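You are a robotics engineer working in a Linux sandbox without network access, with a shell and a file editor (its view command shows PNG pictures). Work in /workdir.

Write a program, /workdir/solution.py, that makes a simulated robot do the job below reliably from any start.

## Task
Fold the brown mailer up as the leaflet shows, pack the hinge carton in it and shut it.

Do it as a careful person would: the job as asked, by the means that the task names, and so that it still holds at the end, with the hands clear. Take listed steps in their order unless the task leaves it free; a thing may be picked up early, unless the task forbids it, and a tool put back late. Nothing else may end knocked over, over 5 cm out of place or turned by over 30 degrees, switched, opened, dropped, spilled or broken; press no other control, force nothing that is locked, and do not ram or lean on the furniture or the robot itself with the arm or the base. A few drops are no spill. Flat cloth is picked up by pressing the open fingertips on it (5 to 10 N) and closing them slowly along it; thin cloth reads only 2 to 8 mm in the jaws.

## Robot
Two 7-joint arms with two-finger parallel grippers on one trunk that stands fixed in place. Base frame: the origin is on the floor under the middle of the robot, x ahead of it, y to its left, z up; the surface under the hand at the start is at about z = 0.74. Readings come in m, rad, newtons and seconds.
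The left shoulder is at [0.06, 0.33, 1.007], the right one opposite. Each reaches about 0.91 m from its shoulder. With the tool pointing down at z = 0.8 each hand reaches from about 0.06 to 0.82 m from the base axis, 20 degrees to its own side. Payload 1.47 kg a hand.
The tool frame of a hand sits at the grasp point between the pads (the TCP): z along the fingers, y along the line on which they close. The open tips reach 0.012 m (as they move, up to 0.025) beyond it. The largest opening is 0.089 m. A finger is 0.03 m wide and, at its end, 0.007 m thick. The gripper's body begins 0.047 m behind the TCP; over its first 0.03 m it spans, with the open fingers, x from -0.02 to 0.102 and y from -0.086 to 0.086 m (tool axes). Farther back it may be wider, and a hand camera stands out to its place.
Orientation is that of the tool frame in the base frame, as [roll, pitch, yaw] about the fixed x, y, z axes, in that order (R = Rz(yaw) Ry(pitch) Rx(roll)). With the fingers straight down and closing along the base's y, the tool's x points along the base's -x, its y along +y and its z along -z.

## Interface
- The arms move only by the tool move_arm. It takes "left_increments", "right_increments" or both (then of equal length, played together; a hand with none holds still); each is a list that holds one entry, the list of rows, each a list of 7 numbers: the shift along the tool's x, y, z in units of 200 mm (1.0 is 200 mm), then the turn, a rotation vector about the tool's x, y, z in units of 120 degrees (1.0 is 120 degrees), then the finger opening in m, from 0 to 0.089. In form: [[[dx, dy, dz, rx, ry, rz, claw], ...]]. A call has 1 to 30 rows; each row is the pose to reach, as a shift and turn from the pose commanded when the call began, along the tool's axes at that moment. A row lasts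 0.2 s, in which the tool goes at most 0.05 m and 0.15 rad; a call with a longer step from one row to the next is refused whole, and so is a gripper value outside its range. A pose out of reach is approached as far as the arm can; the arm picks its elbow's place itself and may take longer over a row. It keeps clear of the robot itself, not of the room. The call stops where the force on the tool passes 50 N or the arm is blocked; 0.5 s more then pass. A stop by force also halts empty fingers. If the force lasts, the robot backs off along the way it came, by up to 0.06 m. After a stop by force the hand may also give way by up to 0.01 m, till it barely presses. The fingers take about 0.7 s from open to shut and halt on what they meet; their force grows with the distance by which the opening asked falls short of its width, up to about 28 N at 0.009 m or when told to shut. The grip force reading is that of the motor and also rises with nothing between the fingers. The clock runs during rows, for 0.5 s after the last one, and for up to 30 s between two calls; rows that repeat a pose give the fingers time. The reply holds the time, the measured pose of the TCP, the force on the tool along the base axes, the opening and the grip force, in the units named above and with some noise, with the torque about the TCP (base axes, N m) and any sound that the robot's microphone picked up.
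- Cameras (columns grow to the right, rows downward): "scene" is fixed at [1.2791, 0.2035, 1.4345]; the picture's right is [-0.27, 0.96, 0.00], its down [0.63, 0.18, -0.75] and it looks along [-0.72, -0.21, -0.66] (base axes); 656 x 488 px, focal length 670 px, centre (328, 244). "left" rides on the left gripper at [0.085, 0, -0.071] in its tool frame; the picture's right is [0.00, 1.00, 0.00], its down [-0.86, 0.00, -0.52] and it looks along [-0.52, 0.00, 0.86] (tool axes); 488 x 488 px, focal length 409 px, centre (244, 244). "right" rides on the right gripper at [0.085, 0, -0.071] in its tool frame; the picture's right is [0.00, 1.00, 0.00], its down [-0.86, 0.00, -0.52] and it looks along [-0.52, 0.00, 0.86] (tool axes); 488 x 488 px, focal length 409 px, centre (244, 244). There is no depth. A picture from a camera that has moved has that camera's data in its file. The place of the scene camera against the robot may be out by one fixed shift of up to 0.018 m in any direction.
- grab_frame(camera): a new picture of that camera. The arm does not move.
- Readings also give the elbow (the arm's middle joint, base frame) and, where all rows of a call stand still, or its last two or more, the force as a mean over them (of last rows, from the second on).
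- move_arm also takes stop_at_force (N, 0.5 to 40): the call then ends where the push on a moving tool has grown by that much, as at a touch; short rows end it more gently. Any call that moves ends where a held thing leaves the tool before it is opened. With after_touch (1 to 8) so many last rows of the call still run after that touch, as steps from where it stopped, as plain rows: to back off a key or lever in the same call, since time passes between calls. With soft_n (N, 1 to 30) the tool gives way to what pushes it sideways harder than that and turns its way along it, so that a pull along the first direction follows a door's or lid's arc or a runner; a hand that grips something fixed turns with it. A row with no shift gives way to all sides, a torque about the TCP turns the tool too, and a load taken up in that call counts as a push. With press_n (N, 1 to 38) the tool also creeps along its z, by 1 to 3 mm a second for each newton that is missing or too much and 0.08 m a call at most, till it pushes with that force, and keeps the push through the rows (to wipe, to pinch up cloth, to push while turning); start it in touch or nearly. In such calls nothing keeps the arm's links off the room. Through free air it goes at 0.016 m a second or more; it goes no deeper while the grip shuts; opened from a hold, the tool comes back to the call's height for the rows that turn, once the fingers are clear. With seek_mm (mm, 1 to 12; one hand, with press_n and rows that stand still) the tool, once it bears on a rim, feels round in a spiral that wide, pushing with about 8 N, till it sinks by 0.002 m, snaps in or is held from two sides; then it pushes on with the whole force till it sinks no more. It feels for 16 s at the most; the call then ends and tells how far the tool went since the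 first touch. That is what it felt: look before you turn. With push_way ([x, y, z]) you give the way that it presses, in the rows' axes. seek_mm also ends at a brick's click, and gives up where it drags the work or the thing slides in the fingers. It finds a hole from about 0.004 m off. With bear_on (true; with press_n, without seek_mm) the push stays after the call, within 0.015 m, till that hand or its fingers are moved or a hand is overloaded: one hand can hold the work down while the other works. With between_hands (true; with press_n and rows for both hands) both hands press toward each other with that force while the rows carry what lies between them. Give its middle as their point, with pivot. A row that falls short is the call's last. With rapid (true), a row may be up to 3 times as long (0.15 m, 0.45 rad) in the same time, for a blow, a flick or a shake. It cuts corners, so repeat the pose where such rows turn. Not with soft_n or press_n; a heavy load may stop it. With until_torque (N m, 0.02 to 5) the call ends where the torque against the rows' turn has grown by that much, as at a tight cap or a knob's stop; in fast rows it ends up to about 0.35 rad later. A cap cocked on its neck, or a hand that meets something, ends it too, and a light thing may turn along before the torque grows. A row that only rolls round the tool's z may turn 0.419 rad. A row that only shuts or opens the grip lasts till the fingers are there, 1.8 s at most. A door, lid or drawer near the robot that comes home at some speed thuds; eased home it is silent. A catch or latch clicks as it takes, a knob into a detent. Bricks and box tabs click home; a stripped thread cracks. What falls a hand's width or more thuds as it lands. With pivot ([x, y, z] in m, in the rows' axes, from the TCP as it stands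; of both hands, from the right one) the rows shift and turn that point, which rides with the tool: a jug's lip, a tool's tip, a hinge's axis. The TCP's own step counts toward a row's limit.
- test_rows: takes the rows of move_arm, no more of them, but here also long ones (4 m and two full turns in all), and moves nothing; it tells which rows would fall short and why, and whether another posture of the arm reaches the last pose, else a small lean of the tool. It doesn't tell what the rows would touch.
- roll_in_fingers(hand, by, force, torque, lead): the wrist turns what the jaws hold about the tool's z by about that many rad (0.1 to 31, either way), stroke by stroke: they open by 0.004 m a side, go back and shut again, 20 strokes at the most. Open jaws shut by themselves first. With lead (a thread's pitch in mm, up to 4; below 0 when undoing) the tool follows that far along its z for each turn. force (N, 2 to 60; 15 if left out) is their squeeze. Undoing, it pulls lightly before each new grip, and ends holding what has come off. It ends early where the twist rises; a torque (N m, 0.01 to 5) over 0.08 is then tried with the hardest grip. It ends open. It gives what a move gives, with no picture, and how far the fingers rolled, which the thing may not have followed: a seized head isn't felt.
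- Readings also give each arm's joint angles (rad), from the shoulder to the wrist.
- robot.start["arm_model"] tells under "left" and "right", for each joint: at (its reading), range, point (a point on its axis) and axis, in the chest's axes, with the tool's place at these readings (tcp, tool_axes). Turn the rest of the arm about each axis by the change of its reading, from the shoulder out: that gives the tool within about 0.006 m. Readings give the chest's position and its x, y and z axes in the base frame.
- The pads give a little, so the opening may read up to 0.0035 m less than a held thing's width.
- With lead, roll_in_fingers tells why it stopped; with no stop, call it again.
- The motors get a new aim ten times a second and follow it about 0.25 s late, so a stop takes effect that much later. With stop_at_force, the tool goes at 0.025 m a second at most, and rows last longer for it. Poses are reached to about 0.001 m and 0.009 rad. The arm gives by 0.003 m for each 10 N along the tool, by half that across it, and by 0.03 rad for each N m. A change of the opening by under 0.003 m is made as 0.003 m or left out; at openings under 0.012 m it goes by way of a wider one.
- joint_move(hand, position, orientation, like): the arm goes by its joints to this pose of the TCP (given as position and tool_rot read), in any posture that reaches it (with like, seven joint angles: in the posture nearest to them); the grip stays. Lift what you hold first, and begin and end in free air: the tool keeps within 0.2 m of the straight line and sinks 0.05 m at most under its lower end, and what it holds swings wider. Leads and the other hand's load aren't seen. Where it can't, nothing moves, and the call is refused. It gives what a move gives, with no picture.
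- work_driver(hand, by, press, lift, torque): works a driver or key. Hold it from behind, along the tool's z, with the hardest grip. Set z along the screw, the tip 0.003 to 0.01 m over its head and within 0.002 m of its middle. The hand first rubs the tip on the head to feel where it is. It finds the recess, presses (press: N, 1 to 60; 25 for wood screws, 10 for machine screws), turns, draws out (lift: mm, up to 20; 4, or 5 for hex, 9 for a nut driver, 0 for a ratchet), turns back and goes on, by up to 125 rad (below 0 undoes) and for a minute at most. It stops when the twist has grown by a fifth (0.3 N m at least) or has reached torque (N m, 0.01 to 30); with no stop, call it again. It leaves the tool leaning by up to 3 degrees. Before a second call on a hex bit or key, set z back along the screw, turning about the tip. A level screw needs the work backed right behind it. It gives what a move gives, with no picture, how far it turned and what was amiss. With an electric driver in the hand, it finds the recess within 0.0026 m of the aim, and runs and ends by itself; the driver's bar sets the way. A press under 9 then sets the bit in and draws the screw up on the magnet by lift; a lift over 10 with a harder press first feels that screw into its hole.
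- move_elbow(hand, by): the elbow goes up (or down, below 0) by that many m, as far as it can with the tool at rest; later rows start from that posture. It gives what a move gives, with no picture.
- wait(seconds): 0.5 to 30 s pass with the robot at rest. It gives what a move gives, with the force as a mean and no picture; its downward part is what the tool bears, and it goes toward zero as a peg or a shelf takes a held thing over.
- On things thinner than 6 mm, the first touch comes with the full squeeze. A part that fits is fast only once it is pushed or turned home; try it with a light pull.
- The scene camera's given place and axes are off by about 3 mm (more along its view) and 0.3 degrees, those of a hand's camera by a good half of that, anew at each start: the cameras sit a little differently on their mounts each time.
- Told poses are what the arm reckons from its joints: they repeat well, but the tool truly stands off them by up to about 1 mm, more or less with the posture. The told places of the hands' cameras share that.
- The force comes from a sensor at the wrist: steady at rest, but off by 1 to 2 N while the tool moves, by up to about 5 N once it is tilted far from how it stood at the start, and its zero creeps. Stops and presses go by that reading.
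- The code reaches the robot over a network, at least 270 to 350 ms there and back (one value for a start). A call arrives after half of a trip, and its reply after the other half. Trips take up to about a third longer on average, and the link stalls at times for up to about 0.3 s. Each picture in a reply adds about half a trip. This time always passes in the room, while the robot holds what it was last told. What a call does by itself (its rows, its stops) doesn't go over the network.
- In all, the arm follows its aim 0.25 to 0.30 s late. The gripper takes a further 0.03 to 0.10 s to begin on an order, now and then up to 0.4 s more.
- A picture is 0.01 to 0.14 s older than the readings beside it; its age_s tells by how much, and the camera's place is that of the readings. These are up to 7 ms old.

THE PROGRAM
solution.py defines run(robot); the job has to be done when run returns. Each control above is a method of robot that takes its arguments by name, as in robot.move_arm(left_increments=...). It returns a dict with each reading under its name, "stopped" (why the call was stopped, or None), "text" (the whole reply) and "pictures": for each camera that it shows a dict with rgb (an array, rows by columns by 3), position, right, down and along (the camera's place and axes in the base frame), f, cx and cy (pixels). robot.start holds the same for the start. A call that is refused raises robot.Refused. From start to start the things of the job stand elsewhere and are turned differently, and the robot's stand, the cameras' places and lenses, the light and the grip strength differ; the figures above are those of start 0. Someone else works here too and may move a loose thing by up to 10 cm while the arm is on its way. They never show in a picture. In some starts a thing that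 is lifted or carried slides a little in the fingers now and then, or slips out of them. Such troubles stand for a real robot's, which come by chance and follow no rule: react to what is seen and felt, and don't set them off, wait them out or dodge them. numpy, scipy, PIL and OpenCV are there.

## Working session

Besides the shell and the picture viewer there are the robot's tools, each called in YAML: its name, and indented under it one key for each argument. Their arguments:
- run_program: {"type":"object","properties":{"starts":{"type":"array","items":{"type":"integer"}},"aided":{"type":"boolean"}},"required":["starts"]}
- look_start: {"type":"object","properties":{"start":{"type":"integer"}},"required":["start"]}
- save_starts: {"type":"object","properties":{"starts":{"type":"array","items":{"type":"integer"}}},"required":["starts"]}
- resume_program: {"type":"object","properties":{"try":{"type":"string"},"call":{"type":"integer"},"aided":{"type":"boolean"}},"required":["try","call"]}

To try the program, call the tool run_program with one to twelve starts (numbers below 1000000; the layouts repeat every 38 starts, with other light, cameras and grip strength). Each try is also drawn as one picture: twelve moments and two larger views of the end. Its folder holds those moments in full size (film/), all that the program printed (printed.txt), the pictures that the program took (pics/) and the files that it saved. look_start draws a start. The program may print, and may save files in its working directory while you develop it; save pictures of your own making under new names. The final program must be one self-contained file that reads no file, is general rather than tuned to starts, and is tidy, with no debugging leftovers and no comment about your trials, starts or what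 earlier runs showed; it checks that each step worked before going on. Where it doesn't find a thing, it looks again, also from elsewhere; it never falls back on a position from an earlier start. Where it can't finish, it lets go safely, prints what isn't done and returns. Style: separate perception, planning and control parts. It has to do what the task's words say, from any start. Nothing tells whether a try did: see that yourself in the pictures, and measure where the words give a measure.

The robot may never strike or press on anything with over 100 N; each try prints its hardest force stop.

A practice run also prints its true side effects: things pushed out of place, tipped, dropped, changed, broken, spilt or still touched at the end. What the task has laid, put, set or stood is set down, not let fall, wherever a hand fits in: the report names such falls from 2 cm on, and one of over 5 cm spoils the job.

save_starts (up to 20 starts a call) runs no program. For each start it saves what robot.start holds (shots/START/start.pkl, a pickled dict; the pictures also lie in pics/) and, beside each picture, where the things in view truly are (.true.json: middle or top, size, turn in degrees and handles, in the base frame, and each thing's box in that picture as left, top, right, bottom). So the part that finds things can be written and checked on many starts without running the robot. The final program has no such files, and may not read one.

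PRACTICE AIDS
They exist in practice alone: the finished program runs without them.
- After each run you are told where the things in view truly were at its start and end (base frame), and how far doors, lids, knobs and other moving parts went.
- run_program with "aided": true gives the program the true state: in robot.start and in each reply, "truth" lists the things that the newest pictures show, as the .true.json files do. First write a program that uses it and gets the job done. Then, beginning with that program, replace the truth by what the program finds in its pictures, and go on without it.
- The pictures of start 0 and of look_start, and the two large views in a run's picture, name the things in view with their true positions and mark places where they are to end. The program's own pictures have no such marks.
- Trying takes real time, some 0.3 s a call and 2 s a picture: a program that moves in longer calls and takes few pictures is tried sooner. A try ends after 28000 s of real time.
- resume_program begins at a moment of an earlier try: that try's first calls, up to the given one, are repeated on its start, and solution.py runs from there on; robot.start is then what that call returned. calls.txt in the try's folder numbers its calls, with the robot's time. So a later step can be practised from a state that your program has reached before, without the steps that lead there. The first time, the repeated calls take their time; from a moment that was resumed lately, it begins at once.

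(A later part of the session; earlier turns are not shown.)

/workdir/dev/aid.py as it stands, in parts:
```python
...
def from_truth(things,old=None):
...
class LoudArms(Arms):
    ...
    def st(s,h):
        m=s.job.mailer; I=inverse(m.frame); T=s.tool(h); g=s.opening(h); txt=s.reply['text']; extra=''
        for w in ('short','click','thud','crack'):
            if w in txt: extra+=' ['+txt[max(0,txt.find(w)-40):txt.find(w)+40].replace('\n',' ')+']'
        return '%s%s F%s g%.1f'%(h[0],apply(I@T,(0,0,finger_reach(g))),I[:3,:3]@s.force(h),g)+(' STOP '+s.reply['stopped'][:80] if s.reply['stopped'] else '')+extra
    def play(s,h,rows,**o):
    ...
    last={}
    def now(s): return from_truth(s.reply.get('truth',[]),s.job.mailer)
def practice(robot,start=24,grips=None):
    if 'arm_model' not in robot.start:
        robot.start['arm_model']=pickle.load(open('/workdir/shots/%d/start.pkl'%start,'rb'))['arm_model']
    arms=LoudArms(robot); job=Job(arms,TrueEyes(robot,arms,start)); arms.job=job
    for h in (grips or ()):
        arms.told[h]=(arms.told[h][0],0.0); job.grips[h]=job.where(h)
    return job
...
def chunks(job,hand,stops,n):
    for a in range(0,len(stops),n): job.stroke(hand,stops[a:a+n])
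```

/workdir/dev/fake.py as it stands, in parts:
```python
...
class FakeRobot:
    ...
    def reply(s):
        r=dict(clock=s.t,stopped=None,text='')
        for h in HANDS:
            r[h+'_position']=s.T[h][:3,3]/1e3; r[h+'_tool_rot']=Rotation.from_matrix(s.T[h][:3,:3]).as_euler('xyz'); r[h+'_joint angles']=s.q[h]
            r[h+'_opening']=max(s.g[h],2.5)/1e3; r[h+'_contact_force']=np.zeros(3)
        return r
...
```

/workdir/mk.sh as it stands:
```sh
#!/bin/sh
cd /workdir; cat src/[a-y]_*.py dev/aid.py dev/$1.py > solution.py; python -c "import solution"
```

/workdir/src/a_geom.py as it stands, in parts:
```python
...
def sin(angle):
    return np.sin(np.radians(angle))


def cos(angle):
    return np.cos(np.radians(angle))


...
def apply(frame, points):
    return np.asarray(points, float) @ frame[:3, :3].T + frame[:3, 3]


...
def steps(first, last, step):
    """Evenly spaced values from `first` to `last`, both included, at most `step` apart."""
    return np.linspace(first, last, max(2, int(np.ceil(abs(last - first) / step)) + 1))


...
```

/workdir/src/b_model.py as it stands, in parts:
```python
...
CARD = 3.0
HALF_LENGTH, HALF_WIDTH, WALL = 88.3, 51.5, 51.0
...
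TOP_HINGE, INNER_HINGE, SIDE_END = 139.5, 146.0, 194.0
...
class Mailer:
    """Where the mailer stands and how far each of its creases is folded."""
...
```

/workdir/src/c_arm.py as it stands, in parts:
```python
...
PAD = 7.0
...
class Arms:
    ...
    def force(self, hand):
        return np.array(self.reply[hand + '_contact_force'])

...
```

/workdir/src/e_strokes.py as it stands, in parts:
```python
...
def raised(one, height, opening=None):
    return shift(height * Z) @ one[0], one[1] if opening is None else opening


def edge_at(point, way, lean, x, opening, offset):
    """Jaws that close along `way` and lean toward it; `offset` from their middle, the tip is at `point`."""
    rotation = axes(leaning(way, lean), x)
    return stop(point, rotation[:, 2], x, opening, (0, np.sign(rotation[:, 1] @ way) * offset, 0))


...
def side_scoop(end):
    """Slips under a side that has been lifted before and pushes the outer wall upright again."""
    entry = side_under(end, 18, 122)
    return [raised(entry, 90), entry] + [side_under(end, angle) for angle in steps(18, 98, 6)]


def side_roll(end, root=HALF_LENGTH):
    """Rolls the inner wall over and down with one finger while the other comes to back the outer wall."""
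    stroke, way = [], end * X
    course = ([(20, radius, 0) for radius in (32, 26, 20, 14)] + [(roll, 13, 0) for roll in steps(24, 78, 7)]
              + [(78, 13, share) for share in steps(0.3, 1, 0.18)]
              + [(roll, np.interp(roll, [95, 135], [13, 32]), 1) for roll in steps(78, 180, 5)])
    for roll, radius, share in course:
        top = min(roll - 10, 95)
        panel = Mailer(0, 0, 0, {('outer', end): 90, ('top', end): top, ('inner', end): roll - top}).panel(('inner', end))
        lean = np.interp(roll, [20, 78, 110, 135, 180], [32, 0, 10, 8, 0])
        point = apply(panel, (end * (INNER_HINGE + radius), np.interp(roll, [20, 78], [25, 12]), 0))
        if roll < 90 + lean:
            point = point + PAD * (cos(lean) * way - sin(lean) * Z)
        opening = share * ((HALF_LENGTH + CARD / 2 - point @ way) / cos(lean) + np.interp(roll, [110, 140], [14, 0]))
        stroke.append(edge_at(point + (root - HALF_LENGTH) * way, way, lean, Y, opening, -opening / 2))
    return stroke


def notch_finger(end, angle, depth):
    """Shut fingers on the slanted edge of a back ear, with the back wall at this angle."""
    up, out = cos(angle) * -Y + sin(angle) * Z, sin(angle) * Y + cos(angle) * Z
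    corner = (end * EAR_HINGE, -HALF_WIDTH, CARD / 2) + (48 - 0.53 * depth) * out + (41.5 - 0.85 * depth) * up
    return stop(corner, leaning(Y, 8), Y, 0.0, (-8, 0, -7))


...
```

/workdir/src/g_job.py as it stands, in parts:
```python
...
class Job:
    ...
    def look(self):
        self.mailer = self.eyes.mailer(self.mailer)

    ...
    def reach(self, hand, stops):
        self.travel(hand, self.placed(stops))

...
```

View /workdir/pics/m.png

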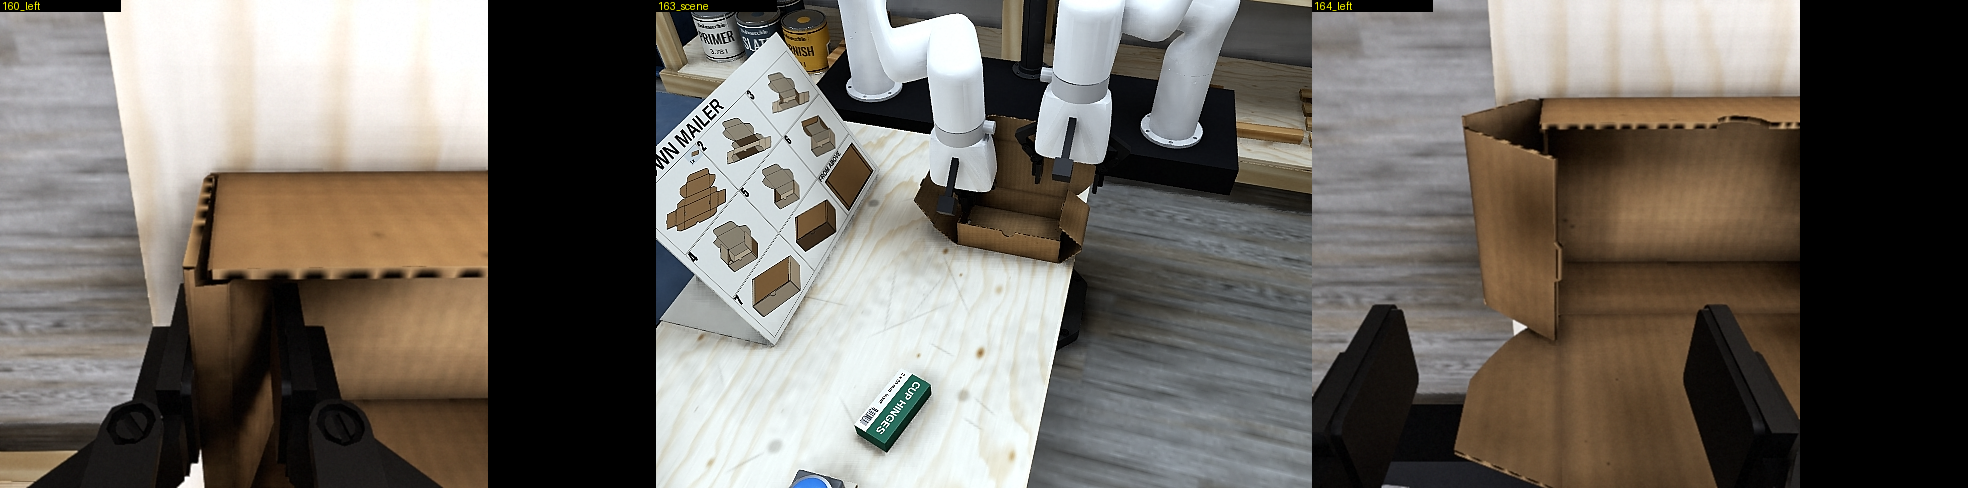

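```bash
cd /workdir
python - <<'EOF'
p='src/e_strokes.py'; s=open(p).read()
a=s.index('def side_roll'); b=s.index('def notch_finger')
s=s[:a]+'''def side_roll(end, root=HALF_LENGTH):
    """Rolls the inner wall over with one finger, and ends with open jaws down on both sides of the double wall."""
    stroke, way = [], end * X
    course = ([(roll, 0) for roll in steps(24, 78, 6)] + [(78, share) for share in steps(0.3, 1, 0.14)]
              + [(roll, 1) for roll in steps(78, 135, 4)])
    for roll, share in course:
        top = min(roll - 12, 95)
        panel = Mailer(0, 0, 0, {('outer', end): 90, ('top', end): top, ('inner', end): roll - top}).panel(('inner', end))
        lean = np.interp(roll, [20, 78, 110, 135], [32, 0, 8, 0])
        point = apply(panel, (end * (INNER_HINGE + np.interp(roll, [20, 78, 100, 135], [38, 30, 32, 46])),
                              np.interp(roll, [20, 78], [25, 13]), 0))
        if roll < 90 + lean:
            point = point + PAD * (cos(lean) * way - sin(lean) * Z)
        opening = share * ((HALF_LENGTH + CARD / 2 - point @ way) / cos(lean) + np.interp(roll, [100, 135], [14, 2]))
        stroke.append(edge_at(point + (root - HALF_LENGTH) * way, way, lean, Y, opening, -opening / 2))
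    return stroke + [side_vice(end, stroke[-1][1], up) for up in (14, 10, 6.5)]


def side_vice(end, opening, up=6.5):
    return edge_at(np.array([end * (HALF_LENGTH + CARD / 2), 13, up]), end * X, 0, Y, opening, opening / 2)


'''+s[b:]
open(p,'w').write(s)
p='dev/aid.py'; s=open(p).read()
s=s.replace("I[:3,:3]@s.force(h),g)","I[:3,:3]@s.force(h),g)+('/%.0fN'%s.reply[h+'_finger_force'] if 5<g<50 else '')")
s=s.replace("    def now(s): return from_truth(s.reply.get('truth',[]),s.job.mailer)","""    seen=None
    def now(s):
        s.seen=from_truth(s.reply.get('truth',[]),s.seen or s.job.mailer); return s.seen""")
open(p,'w').write(s)
EOF
cat > dev/e13.py <<'EOF'
def run(robot):
    j=practice(robot,24); j.arms.loud=True
    end=-1; hand='left'; scoop, roll = side_scoop(end), side_roll(end)
    j.reach(hand,scoop+roll); j.stroke(hand,scoop[1:]); robot.grab_frame(camera='left'); chunks(j,hand,roll,6)
    for g in (32,26,21,17,13,9): j.stroke(hand,[side_vice(end,g)])
    j.stroke(hand,[(side_vice(end,9)[0],0.0)]*4)
    for c in ('left','right'): robot.grab_frame(camera=c)
    j.stroke(hand,[(side_vice(end,9)[0],24.0)]*3)
    loose=side_vice(end,9)[0],80.0
    j.stroke(hand,[loose]*3+[raised(loose,110)]); j.look()
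    for c in ('left',): robot.grab_frame(camera=c)
EOF
./mk.sh e13; grep -n " 269\.\| 270\." runs/036_start24/calls.txt
```

```text
111:111 269.0 s grab_frame
112:112 270.7 s move_arm
```

resume_program:
  try: "036_start24"
  call: 111
  aided: true

```text
start 24: the program ran to its end; ended at 313 s after 27 calls; force stops 0; side effects: rb box left front ear is still touched; rb box left back ear is still touched; picture: runs/037_start24/film.png
truly, at the start (base frame, m): brown mailer middle [0.566, 0.059, 0.741], turned -179.0 degrees; hinge carton middle [0.816, -0.001, 0.753], turned -17.0 degrees; brown mailer inside top [0.567, 0.055, 0.743], turned -179.0 degrees; mailer leaflet middle [0.55, -0.304, 0.873], turned 180.0 degrees; brown mailer right front ear middle [0.457, 0.132, 0.741], turned to -0.0 degrees (shut 90.0, open 0.0); brown mailer right wall top middle [0.424, 0.056, 0.741], turned to -0.0 degrees (shut 90.0, open 0.0); brown mailer right inner wall middle [0.396, 0.055, 0.741], turned to 0.0 degrees (shut 90.0, open 0.0); brown mailer right outer wall middle [0.452, 0.057, 0.741], turned to -0.0 degrees (shut 90.0, open 0.0); brown mailer front wall middle [0.565, 0.136, 0.741], turned to 0.0 degrees (shut 90.0, open 0.0); brown mailer right lid wing middle [0.475, -0.096, 0.741], turned to 0.0 degrees (shut 90.0, open 0.0); brown mailer tuck flap middle [0.572, -0.165, 0.741], turned to -0.0 degrees (shut 90.0, open 0.0); brown mailer right back ear middle [0.461, -0.019, 0.741], turned to 0.0 degrees (shut 90.0, open 0.0); brown mailer lid middle [0.57, -0.093, 0.741], turned to -0.0 degrees (shut 90.0, open 0.0); brown mailer back wall middle [0.568, -0.018, 0.741], turned to -0.0 degrees (shut 90.0, open 0.0); brown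 mailer left front ear middle [0.672, 0.138, 0.741], turned to -0.0 degrees (shut 90.0, open 0.0); brown mailer left lid wing middle [0.665, -0.092, 0.741], turned to 0.0 degrees (shut 90.0, open 0.0)
truly, at the end (base frame, m): brown mailer middle [0.439, 0.075, 0.741], turned 90.0 degrees; hinge carton middle [0.816, -0.001, 0.753], turned -17.0 degrees; brown mailer inside top [0.435, 0.075, 0.743], turned 90.0 degrees; brown mailer left back ear middle [0.409, -0.01, 0.766], turned to 90.5 degrees (shut 90.0, open 0.0); brown mailer left front ear middle [0.469, -0.008, 0.766], turned to 95.2 degrees (shut 90.0, open 0.0); brown mailer left outer wall middle [0.439, -0.033, 0.758], turned to 41.2 degrees (shut 90.0, open 0.0); brown mailer left wall top middle [0.44, -0.054, 0.778], turned to 10.6 degrees (shut 90.0, open 0.0); brown mailer left inner wall middle [0.44, -0.071, 0.8], turned to 1.3 degrees (shut 90.0, open 0.0); brown mailer left lid wing middle [0.385, -0.021, 0.843], turned to 0.6 degrees (shut 90.0, open 0.0); brown mailer right lid wing middle [0.385, 0.17, 0.843], turned to 0.1 degrees (shut 90.0, open 0.0); brown mailer right wall top middle [0.439, 0.16, 0.793], turned to 77.1 degrees (shut 90.0, open 0.0); brown mailer back wall middle [0.387, 0.075, 0.767], turned to 88.0 degrees (shut 90.0, open 0.0); brown mailer front wall middle [0.491, 0.075, 0.767], turned to 89.3 degrees (shut 90.0, open 0.0); brown mailer lid middle [0.385, 0.075, 0.842], turned to 0.1 degrees (shut 90.0, open 0.0); brown mailer right inner wall middle [0.439, 0.156, 0.769], turned to 101.9 degrees (shut 90.0, open 0.0); brown mailer tuck flap middle [0.383, 0.075, 0.914], turned to 1.2 degrees (shut 90.0, open 0.0)
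truly, parts that move: brown mailer right front ear turns from 90 (shut) to 0 (open) degrees: -0 at the start, -0 to 90 on the way, 89.5 at the end; brown mailer right wall top turns from 90 (shut) to 0 (open) degrees: -0 at the start, -0 to 99.7 on the way, 77.1 at the end; brown mailer right inner wall turns from 90 (shut) to 0 (open) degrees: 0 at the start, 0 to 109 on the way, 101.9 at the end; brown mailer right outer wall turns from 90 (shut) to 0 (open) degrees: -0 at the start, -0 to 90.5 on the way, 89.6 at the end; brown mailer front wall turns from 90 (shut) to 0 (open) degrees: 0 at the start, 0 to 91.3 on the way, 89.3 at the end; brown mailer right lid wing turns from 90 (shut) to 0 (open) degrees: 0 at the start, 0 to 0.2 on the way, 0.1 at the end; brown mailer tuck flap turns from 90 (shut) to 0 (open) degrees: -0 at the start, -0 to 1.2 on the way, 1.2 at the end; brown mailer right back ear turns from 90 (shut) to 0 (open) degrees: 0 at the start, 0 to 90.1 on the way, 89.4 at the end
survey (439.0 75.0 -90.0) front=91 back=88 fe+=94 be+=90 o+=41 t+=11 fe-=90 t-=22 i-=10
   272 l[-84.4  52.7 126.8] F[-0.1  0.   0.2] g0.0 box [0. 0.] 0 t0 front=91 back=88 fe+=94 be+=90 o+=41 t+=11 fe-=90 t-=22 i-=10
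   280 l[-81.   25.1  89. ] F[-0.8 -0.4  0.9] g0.0 box [0. 0.] 0 t0 be-=89 o-=78 t-=31 i-=14
   282 l[-64.5  18.5  77.1] F[-0.2  0.7  2.1] g0.0 box [0. 1.] 0 t0 o-=86 t-=42 i-=19
   284 l[-69.4  13.5  63.8] F[ 0.4 -0.5  2.1] g18.7/0N box [0. 1.] 0 t0 t-=62 i-=22
   286 l[-81.5  13.3  60.8] F[ 0.1 -0.7  2.2] g43.2/0N box [0. 1.] 0 t0 t-=67
   288 l[-75.2  13.8  42.8] F[-0.4  0.3  1.9] g53.6 box [0. 1.] 0 t0 o-=90 t-=85 i-=19
   290 l[-70.1  13.6  26.5] F[ 0.1 -0.4  2.4] g46.8/0N box [0. 1.] 0 t0 t-=99 i-=26
   292 l[-68.9  13.4   7.8] F[-1.2 -0.1  4.4] g44.7/1N box [0. 1.] 0 t0 i-=46
   294 l[-73.7  13.4   6.3] F[-0.7  1.   0.1] g32.5/3N box [0. 1.] 0 t1 o-=89 t-=97 i-=56
   296 l[-76.7  13.6   6.9] F[-0.1  0.6  0.3] g26.5/3N box [1. 1.] 0 t1 t-=83 i-=78
   298 l[-79.2  13.3   6.8] F[-0.3  0.5  0.1] g21.3/1N STOP stopped in row 1 (left hand): the held thing left the tool; the commanded pose i box [1. 1.] 0 t0 fe+=96 be+=92 t-=80 i-=87
   299 l[-79.1  13.4   6.9] F[-0.4  0.1  0.2] g21.3/1N box [1. 1.] 0 t1 front=89
   301 l[-81.   13.    6.9] F[1.8 0.2 0.4] g17.9/5N box [1. 0.] 0 t0 t-=77 i-=93
   303 l[-84.1  12.6   7. ] F[-1.4  0.6  0.3] g11.7/3N box [1. 0.] 0 t0 t-=71 i-=107
   304 l[-84.9  12.6   7.1] F[0.9 0.6 0.3] g9.6/6N box [1. 0.] 0 t0 i-=109
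   306 l[-85.6  13.2   6.3] F[ 0.5 -0.6  0.4] g9.1/28N box [0. 0.] 0 t0 
   309 l[-85.7  13.2   6.3] F[0.  0.1 0.4] g23.9/0N box [0. 0.] 0 t0 t-=76 i-=103
   312 l[-85.6  12.2 126.1] F[-0.1  0.3  0.2] g80.3 box [0. 0.] 0 t0 
  see  t=312 tilt 0 (439.0 75.0 -90.0) front=89 back=88 fe+=95 be+=90 o+=41 t+=11 fe-=90 t-=77 i-=102
```

```bash
cd /workdir && ls -la . src dev && wc -l src/*.py dev/*.py
```

```text
.:
total 100
drwxr-xr-x  9 agent agent  4096 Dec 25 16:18 .
drwxr-xr-x 22 root  root   4096 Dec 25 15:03 ..
drwxr-xr-x  2 agent agent  4096 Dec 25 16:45 dev
-rwxr-xr-x  1 agent agent   106 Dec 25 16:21 mk.sh
drwxr-xr-x  4 agent agent  4096 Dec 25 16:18 old
drwxr-xr-x  2 agent agent  4096 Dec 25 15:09 pics
drwxr-xr-x 37 agent agent  4096 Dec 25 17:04 runs
drwxr-xr-x 40 agent agent  4096 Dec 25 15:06 shots
-rw-r--r--  1 agent agent 49587 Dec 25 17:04 solution.py
drwxr-xr-x  2 agent agent  4096 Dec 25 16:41 src
drwxr-xr-x  3 agent agent  4096 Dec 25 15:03 start0

dev:
total 140
drwxr-xr-x 2 agent agent 4096 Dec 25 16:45 .
drwxr-xr-x 9 agent agent 4096 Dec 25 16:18 ..
-rw-r--r-- 1 agent agent 3966 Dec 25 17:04 aid.py
-rw-r--r-- 1 agent agent  602 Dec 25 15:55 c1.py
-rw-r--r-- 1 agent agent  754 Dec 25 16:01 c2.py
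-rw-r--r-- 1 agent agent  381 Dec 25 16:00 c3.py
-rw-r--r-- 1 agent agent  448 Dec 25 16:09 c4.py
-rw-r--r-- 1 agent agent 1350 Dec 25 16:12 c5.py
-rw-r--r-- 1 agent agent 4693 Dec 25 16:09 chk.py
-rw-r--r-- 1 agent agent  567 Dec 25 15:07 e1.py
-rw-r--r-- 1 agent agent  406 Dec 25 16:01 e10.py
-rw-r--r-- 1 agent agent  219 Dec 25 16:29 e11.py
-rw-r--r-- 1 agent agent  645 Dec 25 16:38 e12.py
-rw-r--r-- 1 agent agent  610 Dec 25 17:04 e13.py
-rw-r--r-- 1 agent agent 1424 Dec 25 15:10 e2.py
-rw-r--r-- 1 agent agent 1371 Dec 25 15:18 e3.py
-rw-r--r-- 1 agent agent  631 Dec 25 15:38 e4.py
-rw-r--r-- 1 agent agent  396 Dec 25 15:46 e5.py
-rw-r--r-- 1 agent agent  647 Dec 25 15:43 e6.py
-rw-r--r-- 1 agent agent 1055 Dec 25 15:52 e7.py
-rw-r--r-- 1 agent agent  402 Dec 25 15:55 e8.py
-rw-r--r-- 1 agent agent  280 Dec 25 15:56 e9.py
-rw-r--r-- 1 agent agent 3381 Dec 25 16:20 fake.py
-rw-r--r-- 1 agent agent 5817 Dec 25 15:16 lib0.py
-rw-r--r-- 1 agent agent  740 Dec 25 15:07 mont.py
-rw-r--r-- 1 agent agent  869 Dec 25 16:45 off.py
-rw-r--r-- 1 agent agent 9911 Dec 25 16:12 ops.py
-rw-r--r-- 1 agent agent 1326 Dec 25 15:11 rect.py
-rw-r--r-- 1 agent agent 1266 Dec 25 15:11 rect2.py
-rw-r--r-- 1 agent agent  388 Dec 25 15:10 t1.py
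-rw-r--r-- 1 agent agent  872 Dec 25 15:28 t2.py

src:
total 60
drwxr-xr-x 2 agent agent  4096 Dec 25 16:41 .
drwxr-xr-x 9 agent agent  4096 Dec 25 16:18 ..
-rw-r--r-- 1 agent agent  2535 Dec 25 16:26 a_geom.py
-rw-r--r-- 1 agent agent  3804 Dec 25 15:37 b_model.py
-rw-r--r-- 1 agent agent  8859 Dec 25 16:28 c_arm.py
-rw-r--r-- 1 agent agent 10837 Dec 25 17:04 e_strokes.py
-rw-r--r-- 1 agent agent  7883 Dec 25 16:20 f_planner.py
-rw-r--r-- 1 agent agent 11093 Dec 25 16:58 g_job.py
   92 src/a_geom.py
   82 src/b_model.py
  184 src/c_arm.py
  210 src/e_strokes.py
  165 src/f_planner.py
  244 src/g_job.py
   66 dev/aid.py
   13 dev/c1.py
   13 dev/c2.py
   10 dev/c3.py
    9 dev/c4.py
   20 dev/c5.py
   82 dev/chk.py
   12 dev/e1.py
    8 dev/e10.py
    7 dev/e11.py
   13 dev/e12.py
   11 dev/e13.py
   28 dev/e2.py
   29 dev/e3.py
   11 dev/e4.py
   10 dev/e5.py
   10 dev/e6.py
   19 dev/e7.py
    8 dev/e8.py
    6 dev/e9.py
   57 dev/fake.py
  114 dev/lib0.py
   14 dev/mont.py
   14 dev/off.py
  178 dev/ops.py
   23 dev/rect.py
   18 dev/rect2.py
    9 dev/t1.py
   12 dev/t2.py
 1801 total
```

```bash
cd /workdir && cat src/a_geom.py src/b_model.py src/c_arm.py
```

```text
import functools
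import itertools
import re

import cv2
import numpy as np
from scipy.spatial.transform import Rotation

# ----------------------------------------------------------------------------------------------
# Geometry. Lengths are in mm and angles in degrees; a pose is a 4 x 4 matrix.
# ----------------------------------------------------------------------------------------------

X, Y, Z = np.eye(3)


class Trouble(Exception):
    """Something that keeps a step of the job from being done."""


def sin(angle):
    return np.sin(np.radians(angle))


def cos(angle):
    return np.cos(np.radians(angle))


def wrap(angle, period=360.0):
    return (angle + period / 2) % period - period / 2


def unit(vector):
    vector = np.asarray(vector, float)
    return vector / np.linalg.norm(vector)


def pose(rotation=None, position=(0, 0, 0)):
    result = np.eye(4)
    if rotation is not None:
        result[:3, :3] = rotation
    result[:3, 3] = position
    return result


def shift(vector):
    return pose(None, vector)


def turn(axis, angle, about=(0, 0, 0)):
    """The motion that turns things by `angle` about the line along the unit `axis` through `about`."""
    x, y, z = axis
    cross = np.array([[0, -z, y], [z, 0, -x], [-y, x, 0]], float)
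    rotation = np.eye(3) + sin(angle) * cross + (1 - cos(angle)) * cross @ cross
    return pose(rotation, np.asarray(about, float) - rotation @ about)


def inverse(frame):
    return pose(frame[:3, :3].T, -frame[:3, :3].T @ frame[:3, 3])


def apply(frame, points):
    return np.asarray(points, float) @ frame[:3, :3].T + frame[:3, 3]


def axes(z, x):
    """The rotation whose z axis is along `z` and whose x axis is as near to `x` as can be."""
    z = unit(z)
    x = unit(np.asarray(x, float) - z * (z @ x))
    return np.column_stack([x, np.cross(z, x), z])


def rotation_vector(rotation):
    return Rotation.from_matrix(rotation).as_rotvec()


def blend(first, second, share):
    spin = rotation_vector(first[:3, :3].T @ second[:3, :3])
    return pose(first[:3, :3] @ Rotation.from_rotvec(spin * share).as_matrix(),
                first[:3, 3] + share * (second[:3, 3] - first[:3, 3]))


def steps(first, last, step):
    """Evenly spaced values from `first` to `last`, both included, at most `step` apart."""
    return np.linspace(first, last, max(2, int(np.ceil(abs(last - first) / step)) + 1))


def heading(vector):
    return np.degrees(np.arctan2(vector[1], vector[0]))


def bearing(angle):
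    return np.array([cos(angle), sin(angle), 0.0])


# ----------------------------------------------------------------------------------------------
# The mailer. Its frame lies on the table under the middle of its floor: x runs along the floor,
# y points to the front wall and z up. The two ends are called +1 and -1 after the sign of x.
# ----------------------------------------------------------------------------------------------

TABLE = 740.0
CARD = 3.0
HALF_LENGTH, HALF_WIDTH, WALL = 88.3, 51.5, 51.0
EAR_HINGE, EAR = 84.7, 47.3
TOP_HINGE, INNER_HINGE, SIDE_END = 139.5, 146.0, 194.0
LID_HINGE, TUCK_HINGE, TUCK_END = -102.5, -202.0, -246.0
WING_HINGE, WING = 77.0, 41.0


def _mirrored(half):
    return half + [(-x, y) for x, y in half[::-1]]


def _panels():
    """Name -> (parent, point on the crease, way from the crease into the panel, outline) in the flat blank."""
    panels = {
        'floor': (None, None, None, _mirrored([(HALF_LENGTH, -HALF_WIDTH), (HALF_LENGTH, HALF_WIDTH)])),
        'front': ('floor', (0, HALF_WIDTH), Y,
                  _mirrored([(86, HALF_WIDTH), (86, 102.3), (11, 102.3), (8, 94.5), (3, 91.7)])),
        'back': ('floor', (0, -HALF_WIDTH), -Y, _mirrored([(86, LID_HINGE), (86, -HALF_WIDTH)])),
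        'lid': ('back', (0, LID_HINGE), -Y, _mirrored([(WING_HINGE, TUCK_HINGE), (WING_HINGE, LID_HINGE)])),
        'tuck': ('lid', (0, TUCK_HINGE), -Y,
                 _mirrored([(54, TUCK_END), (63, -243.6), (69.6, -237), (72, -228), (72, TUCK_HINGE)])),
    }
    ear = [(EAR_HINGE, 53.5), (127, 53.5), (132, 58), (132, 84), (107, 99.5), (EAR_HINGE, 99.5)]
    wing = [(WING_HINGE, -195), (118, -179), (118, -145), (114.9, -129.3), (106, -116), (92.7, -107.1),
            (WING_HINGE, -104)]
    for end in (1, -1):
        def place(points, side=1):
            return [(end * x, side * y) for x, y in points]

        def strip(near, far, half_near, half_far):
            return place([(near, -half_near), (far, -half_far), (far, half_far), (near, half_near)])

        panels['front ear', end] = ('front', (end * EAR_HINGE, 0), end * X, place(ear))
        panels['back ear', end] = ('back', (end * EAR_HINGE, 0), end * X, place(ear, -1))
        panels['wing', end] = ('lid', (end * WING_HINGE, 0), end * X, place(wing))
        panels['outer', end] = ('floor', (end * HALF_LENGTH, 0), end * X, strip(HALF_LENGTH, TOP_HINGE, 52, 52))
        panels['top', end] = (('outer', end), (end * TOP_HINGE, 0), end * X, strip(TOP_HINGE, INNER_HINGE, 52, 52))
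        panels['inner', end] = (('top', end), (end * INNER_HINGE, 0), end * X, strip(INNER_HINGE, SIDE_END, 48, 45))
    return panels


PANELS = _panels()


def crease(name, angle):
    """The motion of a panel against its parent when their crease is folded by `angle`."""
    _, point, way, _ = PANELS[name]
    return turn(np.cross(way, Z), angle, (*point, CARD / 2))


class Mailer:
    """Where the mailer stands and how far each of its creases is folded."""

    def __init__(self, x, y, yaw, angles=None):
        self.x, self.y, self.yaw = x, y, yaw
        self.angles = {name: 0.0 for name in PANELS if name != 'floor'} | dict(angles or {})

    def copy(self, angles=None):
        return Mailer(self.x, self.y, self.yaw, self.angles | dict(angles or {}))

    @property
    def frame(self):
        return shift((self.x, self.y, TABLE)) @ turn(Z, self.yaw)

    def panel(self, name, angle=None):
        """Takes points of the flat blank to where they are on this panel, in the mailer's frame."""
        if name == 'floor':
            return np.eye(4)
        return self.panel(PANELS[name][0]) @ crease(name, self.angles[name] if angle is None else angle)

    def outline(self, name, level=CARD / 2):
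        flat = np.array([(x, y, level) for x, y in PANELS[name][3]])
        return apply(self.frame @ self.panel(name), flat)


# ----------------------------------------------------------------------------------------------
# The arms. A stop is a pose of the TCP with an opening of the fingers.
# ----------------------------------------------------------------------------------------------

HANDS = ('left', 'right')
PAD = 7.0
WIDE = 88.0


def finger_reach(opening):
    """How far the fingertips stand out beyond the TCP."""
    return np.sqrt(55.0 ** 2 - (opening / 2 - 9.0) ** 2) - 31.5


def stop(point, z, x, opening=0.0, spot=(0, 0, 0)):
    """The stop that puts `spot` (tool axes, from the middle between the fingertips) at `point`."""
    rotation = axes(z, x)
    return pose(rotation, point - rotation @ (np.asarray(spot, float) + finger_reach(opening) * Z)), opening


def moved(motion, stops):
    return [(motion @ frame, opening) for frame, opening in stops]


def rows_through(begin, stops, stride=45.0, swing=8.0):
    """Stops close enough to be rows; a stop that repeats the last one is kept as a pause."""
    rows = []
    for end in stops:
        way = np.linalg.norm(end[0][:3, 3] - begin[0][:3, 3])
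        angle = np.degrees(np.linalg.norm(rotation_vector(begin[0][:3, :3].T @ end[0][:3, :3])))
        count = max(1, int(np.ceil(max(way / stride, angle / swing) - 1e-6)))
        rows += [(blend(begin[0], end[0], k / count), begin[1] + (end[1] - begin[1]) * k / count)
                 for k in range(1, count + 1)]
        begin = end
    return rows


class Kinematics:
    def __init__(self, start, hand):
        model = start['arm_model'][hand]
        chest = pose(np.array(start['chest axes']).T, 1000 * np.array(start['chest position']))
        self.home = np.array(model['at'])
        self.limits = np.array(model['range'])
        self.points = apply(chest, 1000 * np.array(model['point']))
        self.axes = np.array([unit(chest[:3, :3] @ axis) for axis in model['axis']])
        tool = np.array(model['tool_axes'])
        self.tool = chest @ pose(axes(tool[2], tool[0]), 1000 * np.array(model['tcp']))
        self.shoulder = self.points[0]

    def forward(self, joints):
        """The tool's pose, and a point on each joint's axis with that axis."""
        motion, points, directions = np.eye(4), [], []
        for point, axis, change in zip(self.points, self.axes, np.degrees(joints - self.home)):
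            points.append(apply(motion, point))
            directions.append(motion[:3, :3] @ axis)
            motion = motion @ turn(axis, change, point)
        return motion @ self.tool, np.array(points), np.array(directions)

    def solve(self, target, joints, wish=None, rounds=40):
        """Joints near the given ones for a pose, drawn toward `wish`, and the miss in mm."""
        pull = np.array([0.15, 0, 0.5, 0, 0.15, 0, 0])
        for done in range(rounds):
            tool, points, directions = self.forward(joints)
            jacobian = np.vstack([np.cross(directions, tool[:3, 3] - points).T, 300 * directions.T])
            miss = np.concatenate([target[:3, 3] - tool[:3, 3],
                                   300 * rotation_vector(target[:3, :3] @ tool[:3, :3].T)])
            back = jacobian.T @ np.linalg.inv(jacobian @ jacobian.T + 10 * np.eye(6))
            change = back @ miss
            if wish is not None and done < rounds - 8:
                change += (np.eye(7) - back @ jacobian) @ ((wish - joints) * pull)
            size = abs(change).max()
            if size < 1e-3:
                break
            joints = np.clip(joints + change * min(1, 0.4 / size), self.limits[:, 0] + 0.05, self.limits[:, 1] - 0.05)
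        return joints, np.linalg.norm(miss)

    def postures(self, target):
        """Joints for a pose with the elbow up, one set for each way in which the wrist can be wound."""
        toward = np.radians(heading(target[:3, 3] - 200 * target[:3, 2] - self.shoulder)) * self.axes[0, 2]
        found = []
        for roll in (0.0, -2.4, 2.4):
            for twist in (0.0, -1.2, 1.2):
                wish = np.array([toward, 0.2, 0, 1.3, twist, 1.1, roll])
                joints, miss = self.solve(target, wish, wish * (1, 1, 1, 1, 0, 1, 1))
                if miss < 1 and all(abs(joints - other).max() > 0.3 for other in found):
                    found.append(joints)
        return found

    def follow(self, joints, frames):
        """The joints along poses, or None where one of them is out of reach."""
        track = []
        for frame in frames:
            joints, miss = self.solve(frame, joints)
            if miss > 1:
                return None
            track.append(joints)
        return np.array(track)

    def margin(self, track):
        """How far the joints stay from the ends of their ranges, in rad."""
        return np.minimum(track - self.limits[:, 0], self.limits[:, 1] - track).min()

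    def slack(self, track):
        """How much farther the arm could stretch, in mm."""
        links = np.linalg.norm(self.points[3] - self.points[1]) + np.linalg.norm(self.points[4] - self.points[3])
        return links - max(np.linalg.norm(self.forward(joints)[1][4] - self.shoulder) for joints in track)

    def track(self, frames):
        """The joints along poses from the posture that suits them best, or None."""
        tracks = [self.follow(joints, frames) for joints in self.postures(frames[0])]
        tracks = [track for track in tracks if track is not None]
        return max(tracks, default=None,
                   key=lambda track: min(self.margin(track), 0.5) - 0.3 * abs(track[:, 2]).max()
                   - 0.1 * abs(track[:, 4]).max())


class Arms:
    """Sends the arms along stops and keeps track of what they were last told and what they read."""

    def __init__(self, robot):
        self.robot = robot
        self.reply = robot.start
        self.kinematics = {hand: Kinematics(robot.start, hand) for hand in HANDS}
        self.told = {hand: (self.tool(hand), min(WIDE, self.opening(hand))) for hand in HANDS}

    def tool(self, hand):
        rotation = Rotation.from_euler('xyz', self.reply[hand + '_tool_rot']).as_matrix()
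        return pose(rotation, 1000 * np.array(self.reply[hand + '_position']))

    def opening(self, hand):
        return 1000 * self.reply[hand + '_opening']

    def force(self, hand):
        return np.array(self.reply[hand + '_contact_force'])

    def joints(self, hand):
        return np.array(self.reply[hand + '_joint angles'])

    def play(self, hand, rows, **options):
        """One call of up to 30 rows; gives why it was stopped, or None."""
        def increment(frame, opening):
            step = inverse(self.told[hand][0]) @ frame
            spin = np.degrees(rotation_vector(step[:3, :3]))
            return [float(value) for value in (*step[:3, 3] / 200, *spin / 120, opening / 1000)]

        self.reply = self.robot.move_arm(**{hand + '_increments': [[increment(*row) for row in rows]]}, **options)
        self.told[hand] = (self.tool(hand), rows[-1][1]) if self.reply['stopped'] else rows[-1]
        return self.reply['stopped']

    def move(self, hand, stops, stride=45.0, **options):
        """Goes along stops. Card that hinges or slides between the pads ends a call, but not the move."""
        while stops:
            rows = rows_through(self.told[hand], stops, stride)
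            stopped = self.play(hand, rows[:30], **options)
            if stopped and 'left the tool' not in stopped:
                raise Trouble(stopped)
            row = re.search(r'row (\d+)', stopped or '')
            stops = rows[int(row[1]) if row else 30:]
            if stopped and not stops:
                self.play(hand, rows_through(self.told[hand], rows[-1:]))

    def jump(self, hand, frame, joints):
        """Goes by the joints to a pose, in the posture nearest to `joints`."""
        self.reply = self.robot.joint_move(
            hand=hand, position=(frame[:3, 3] / 1000).tolist(), like=joints.tolist(),
            orientation=Rotation.from_matrix(frame[:3, :3]).as_euler('xyz').tolist())
        self.told[hand] = (self.tool(hand) if self.reply['stopped'] else frame, self.told[hand][1])
        if self.reply['stopped']:
            raise Trouble(self.reply['stopped'])

    def bear(self, hand, force):
        """Leans with this force on what lies just under the fingers, without dragging it sideways."""
        free = self.force(hand)
        inward = self.kinematics[hand].shoulder - self.told[hand][0][:3, 3]
        step = (0.35 * unit(inward * (1, 1, 0)) - Z) * force / 2.2
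        for _ in range(5):
            self.move(hand, moved(shift(step), [self.told[hand]]), stride=5)
            excess = self.force(hand) - free - force * Z
            if np.linalg.norm(excess) < 0.17 * force:
                return
            step = np.clip(excess / 2.2, -8, 8)
        raise Trouble('the fingers find nothing firm to lean on')
```

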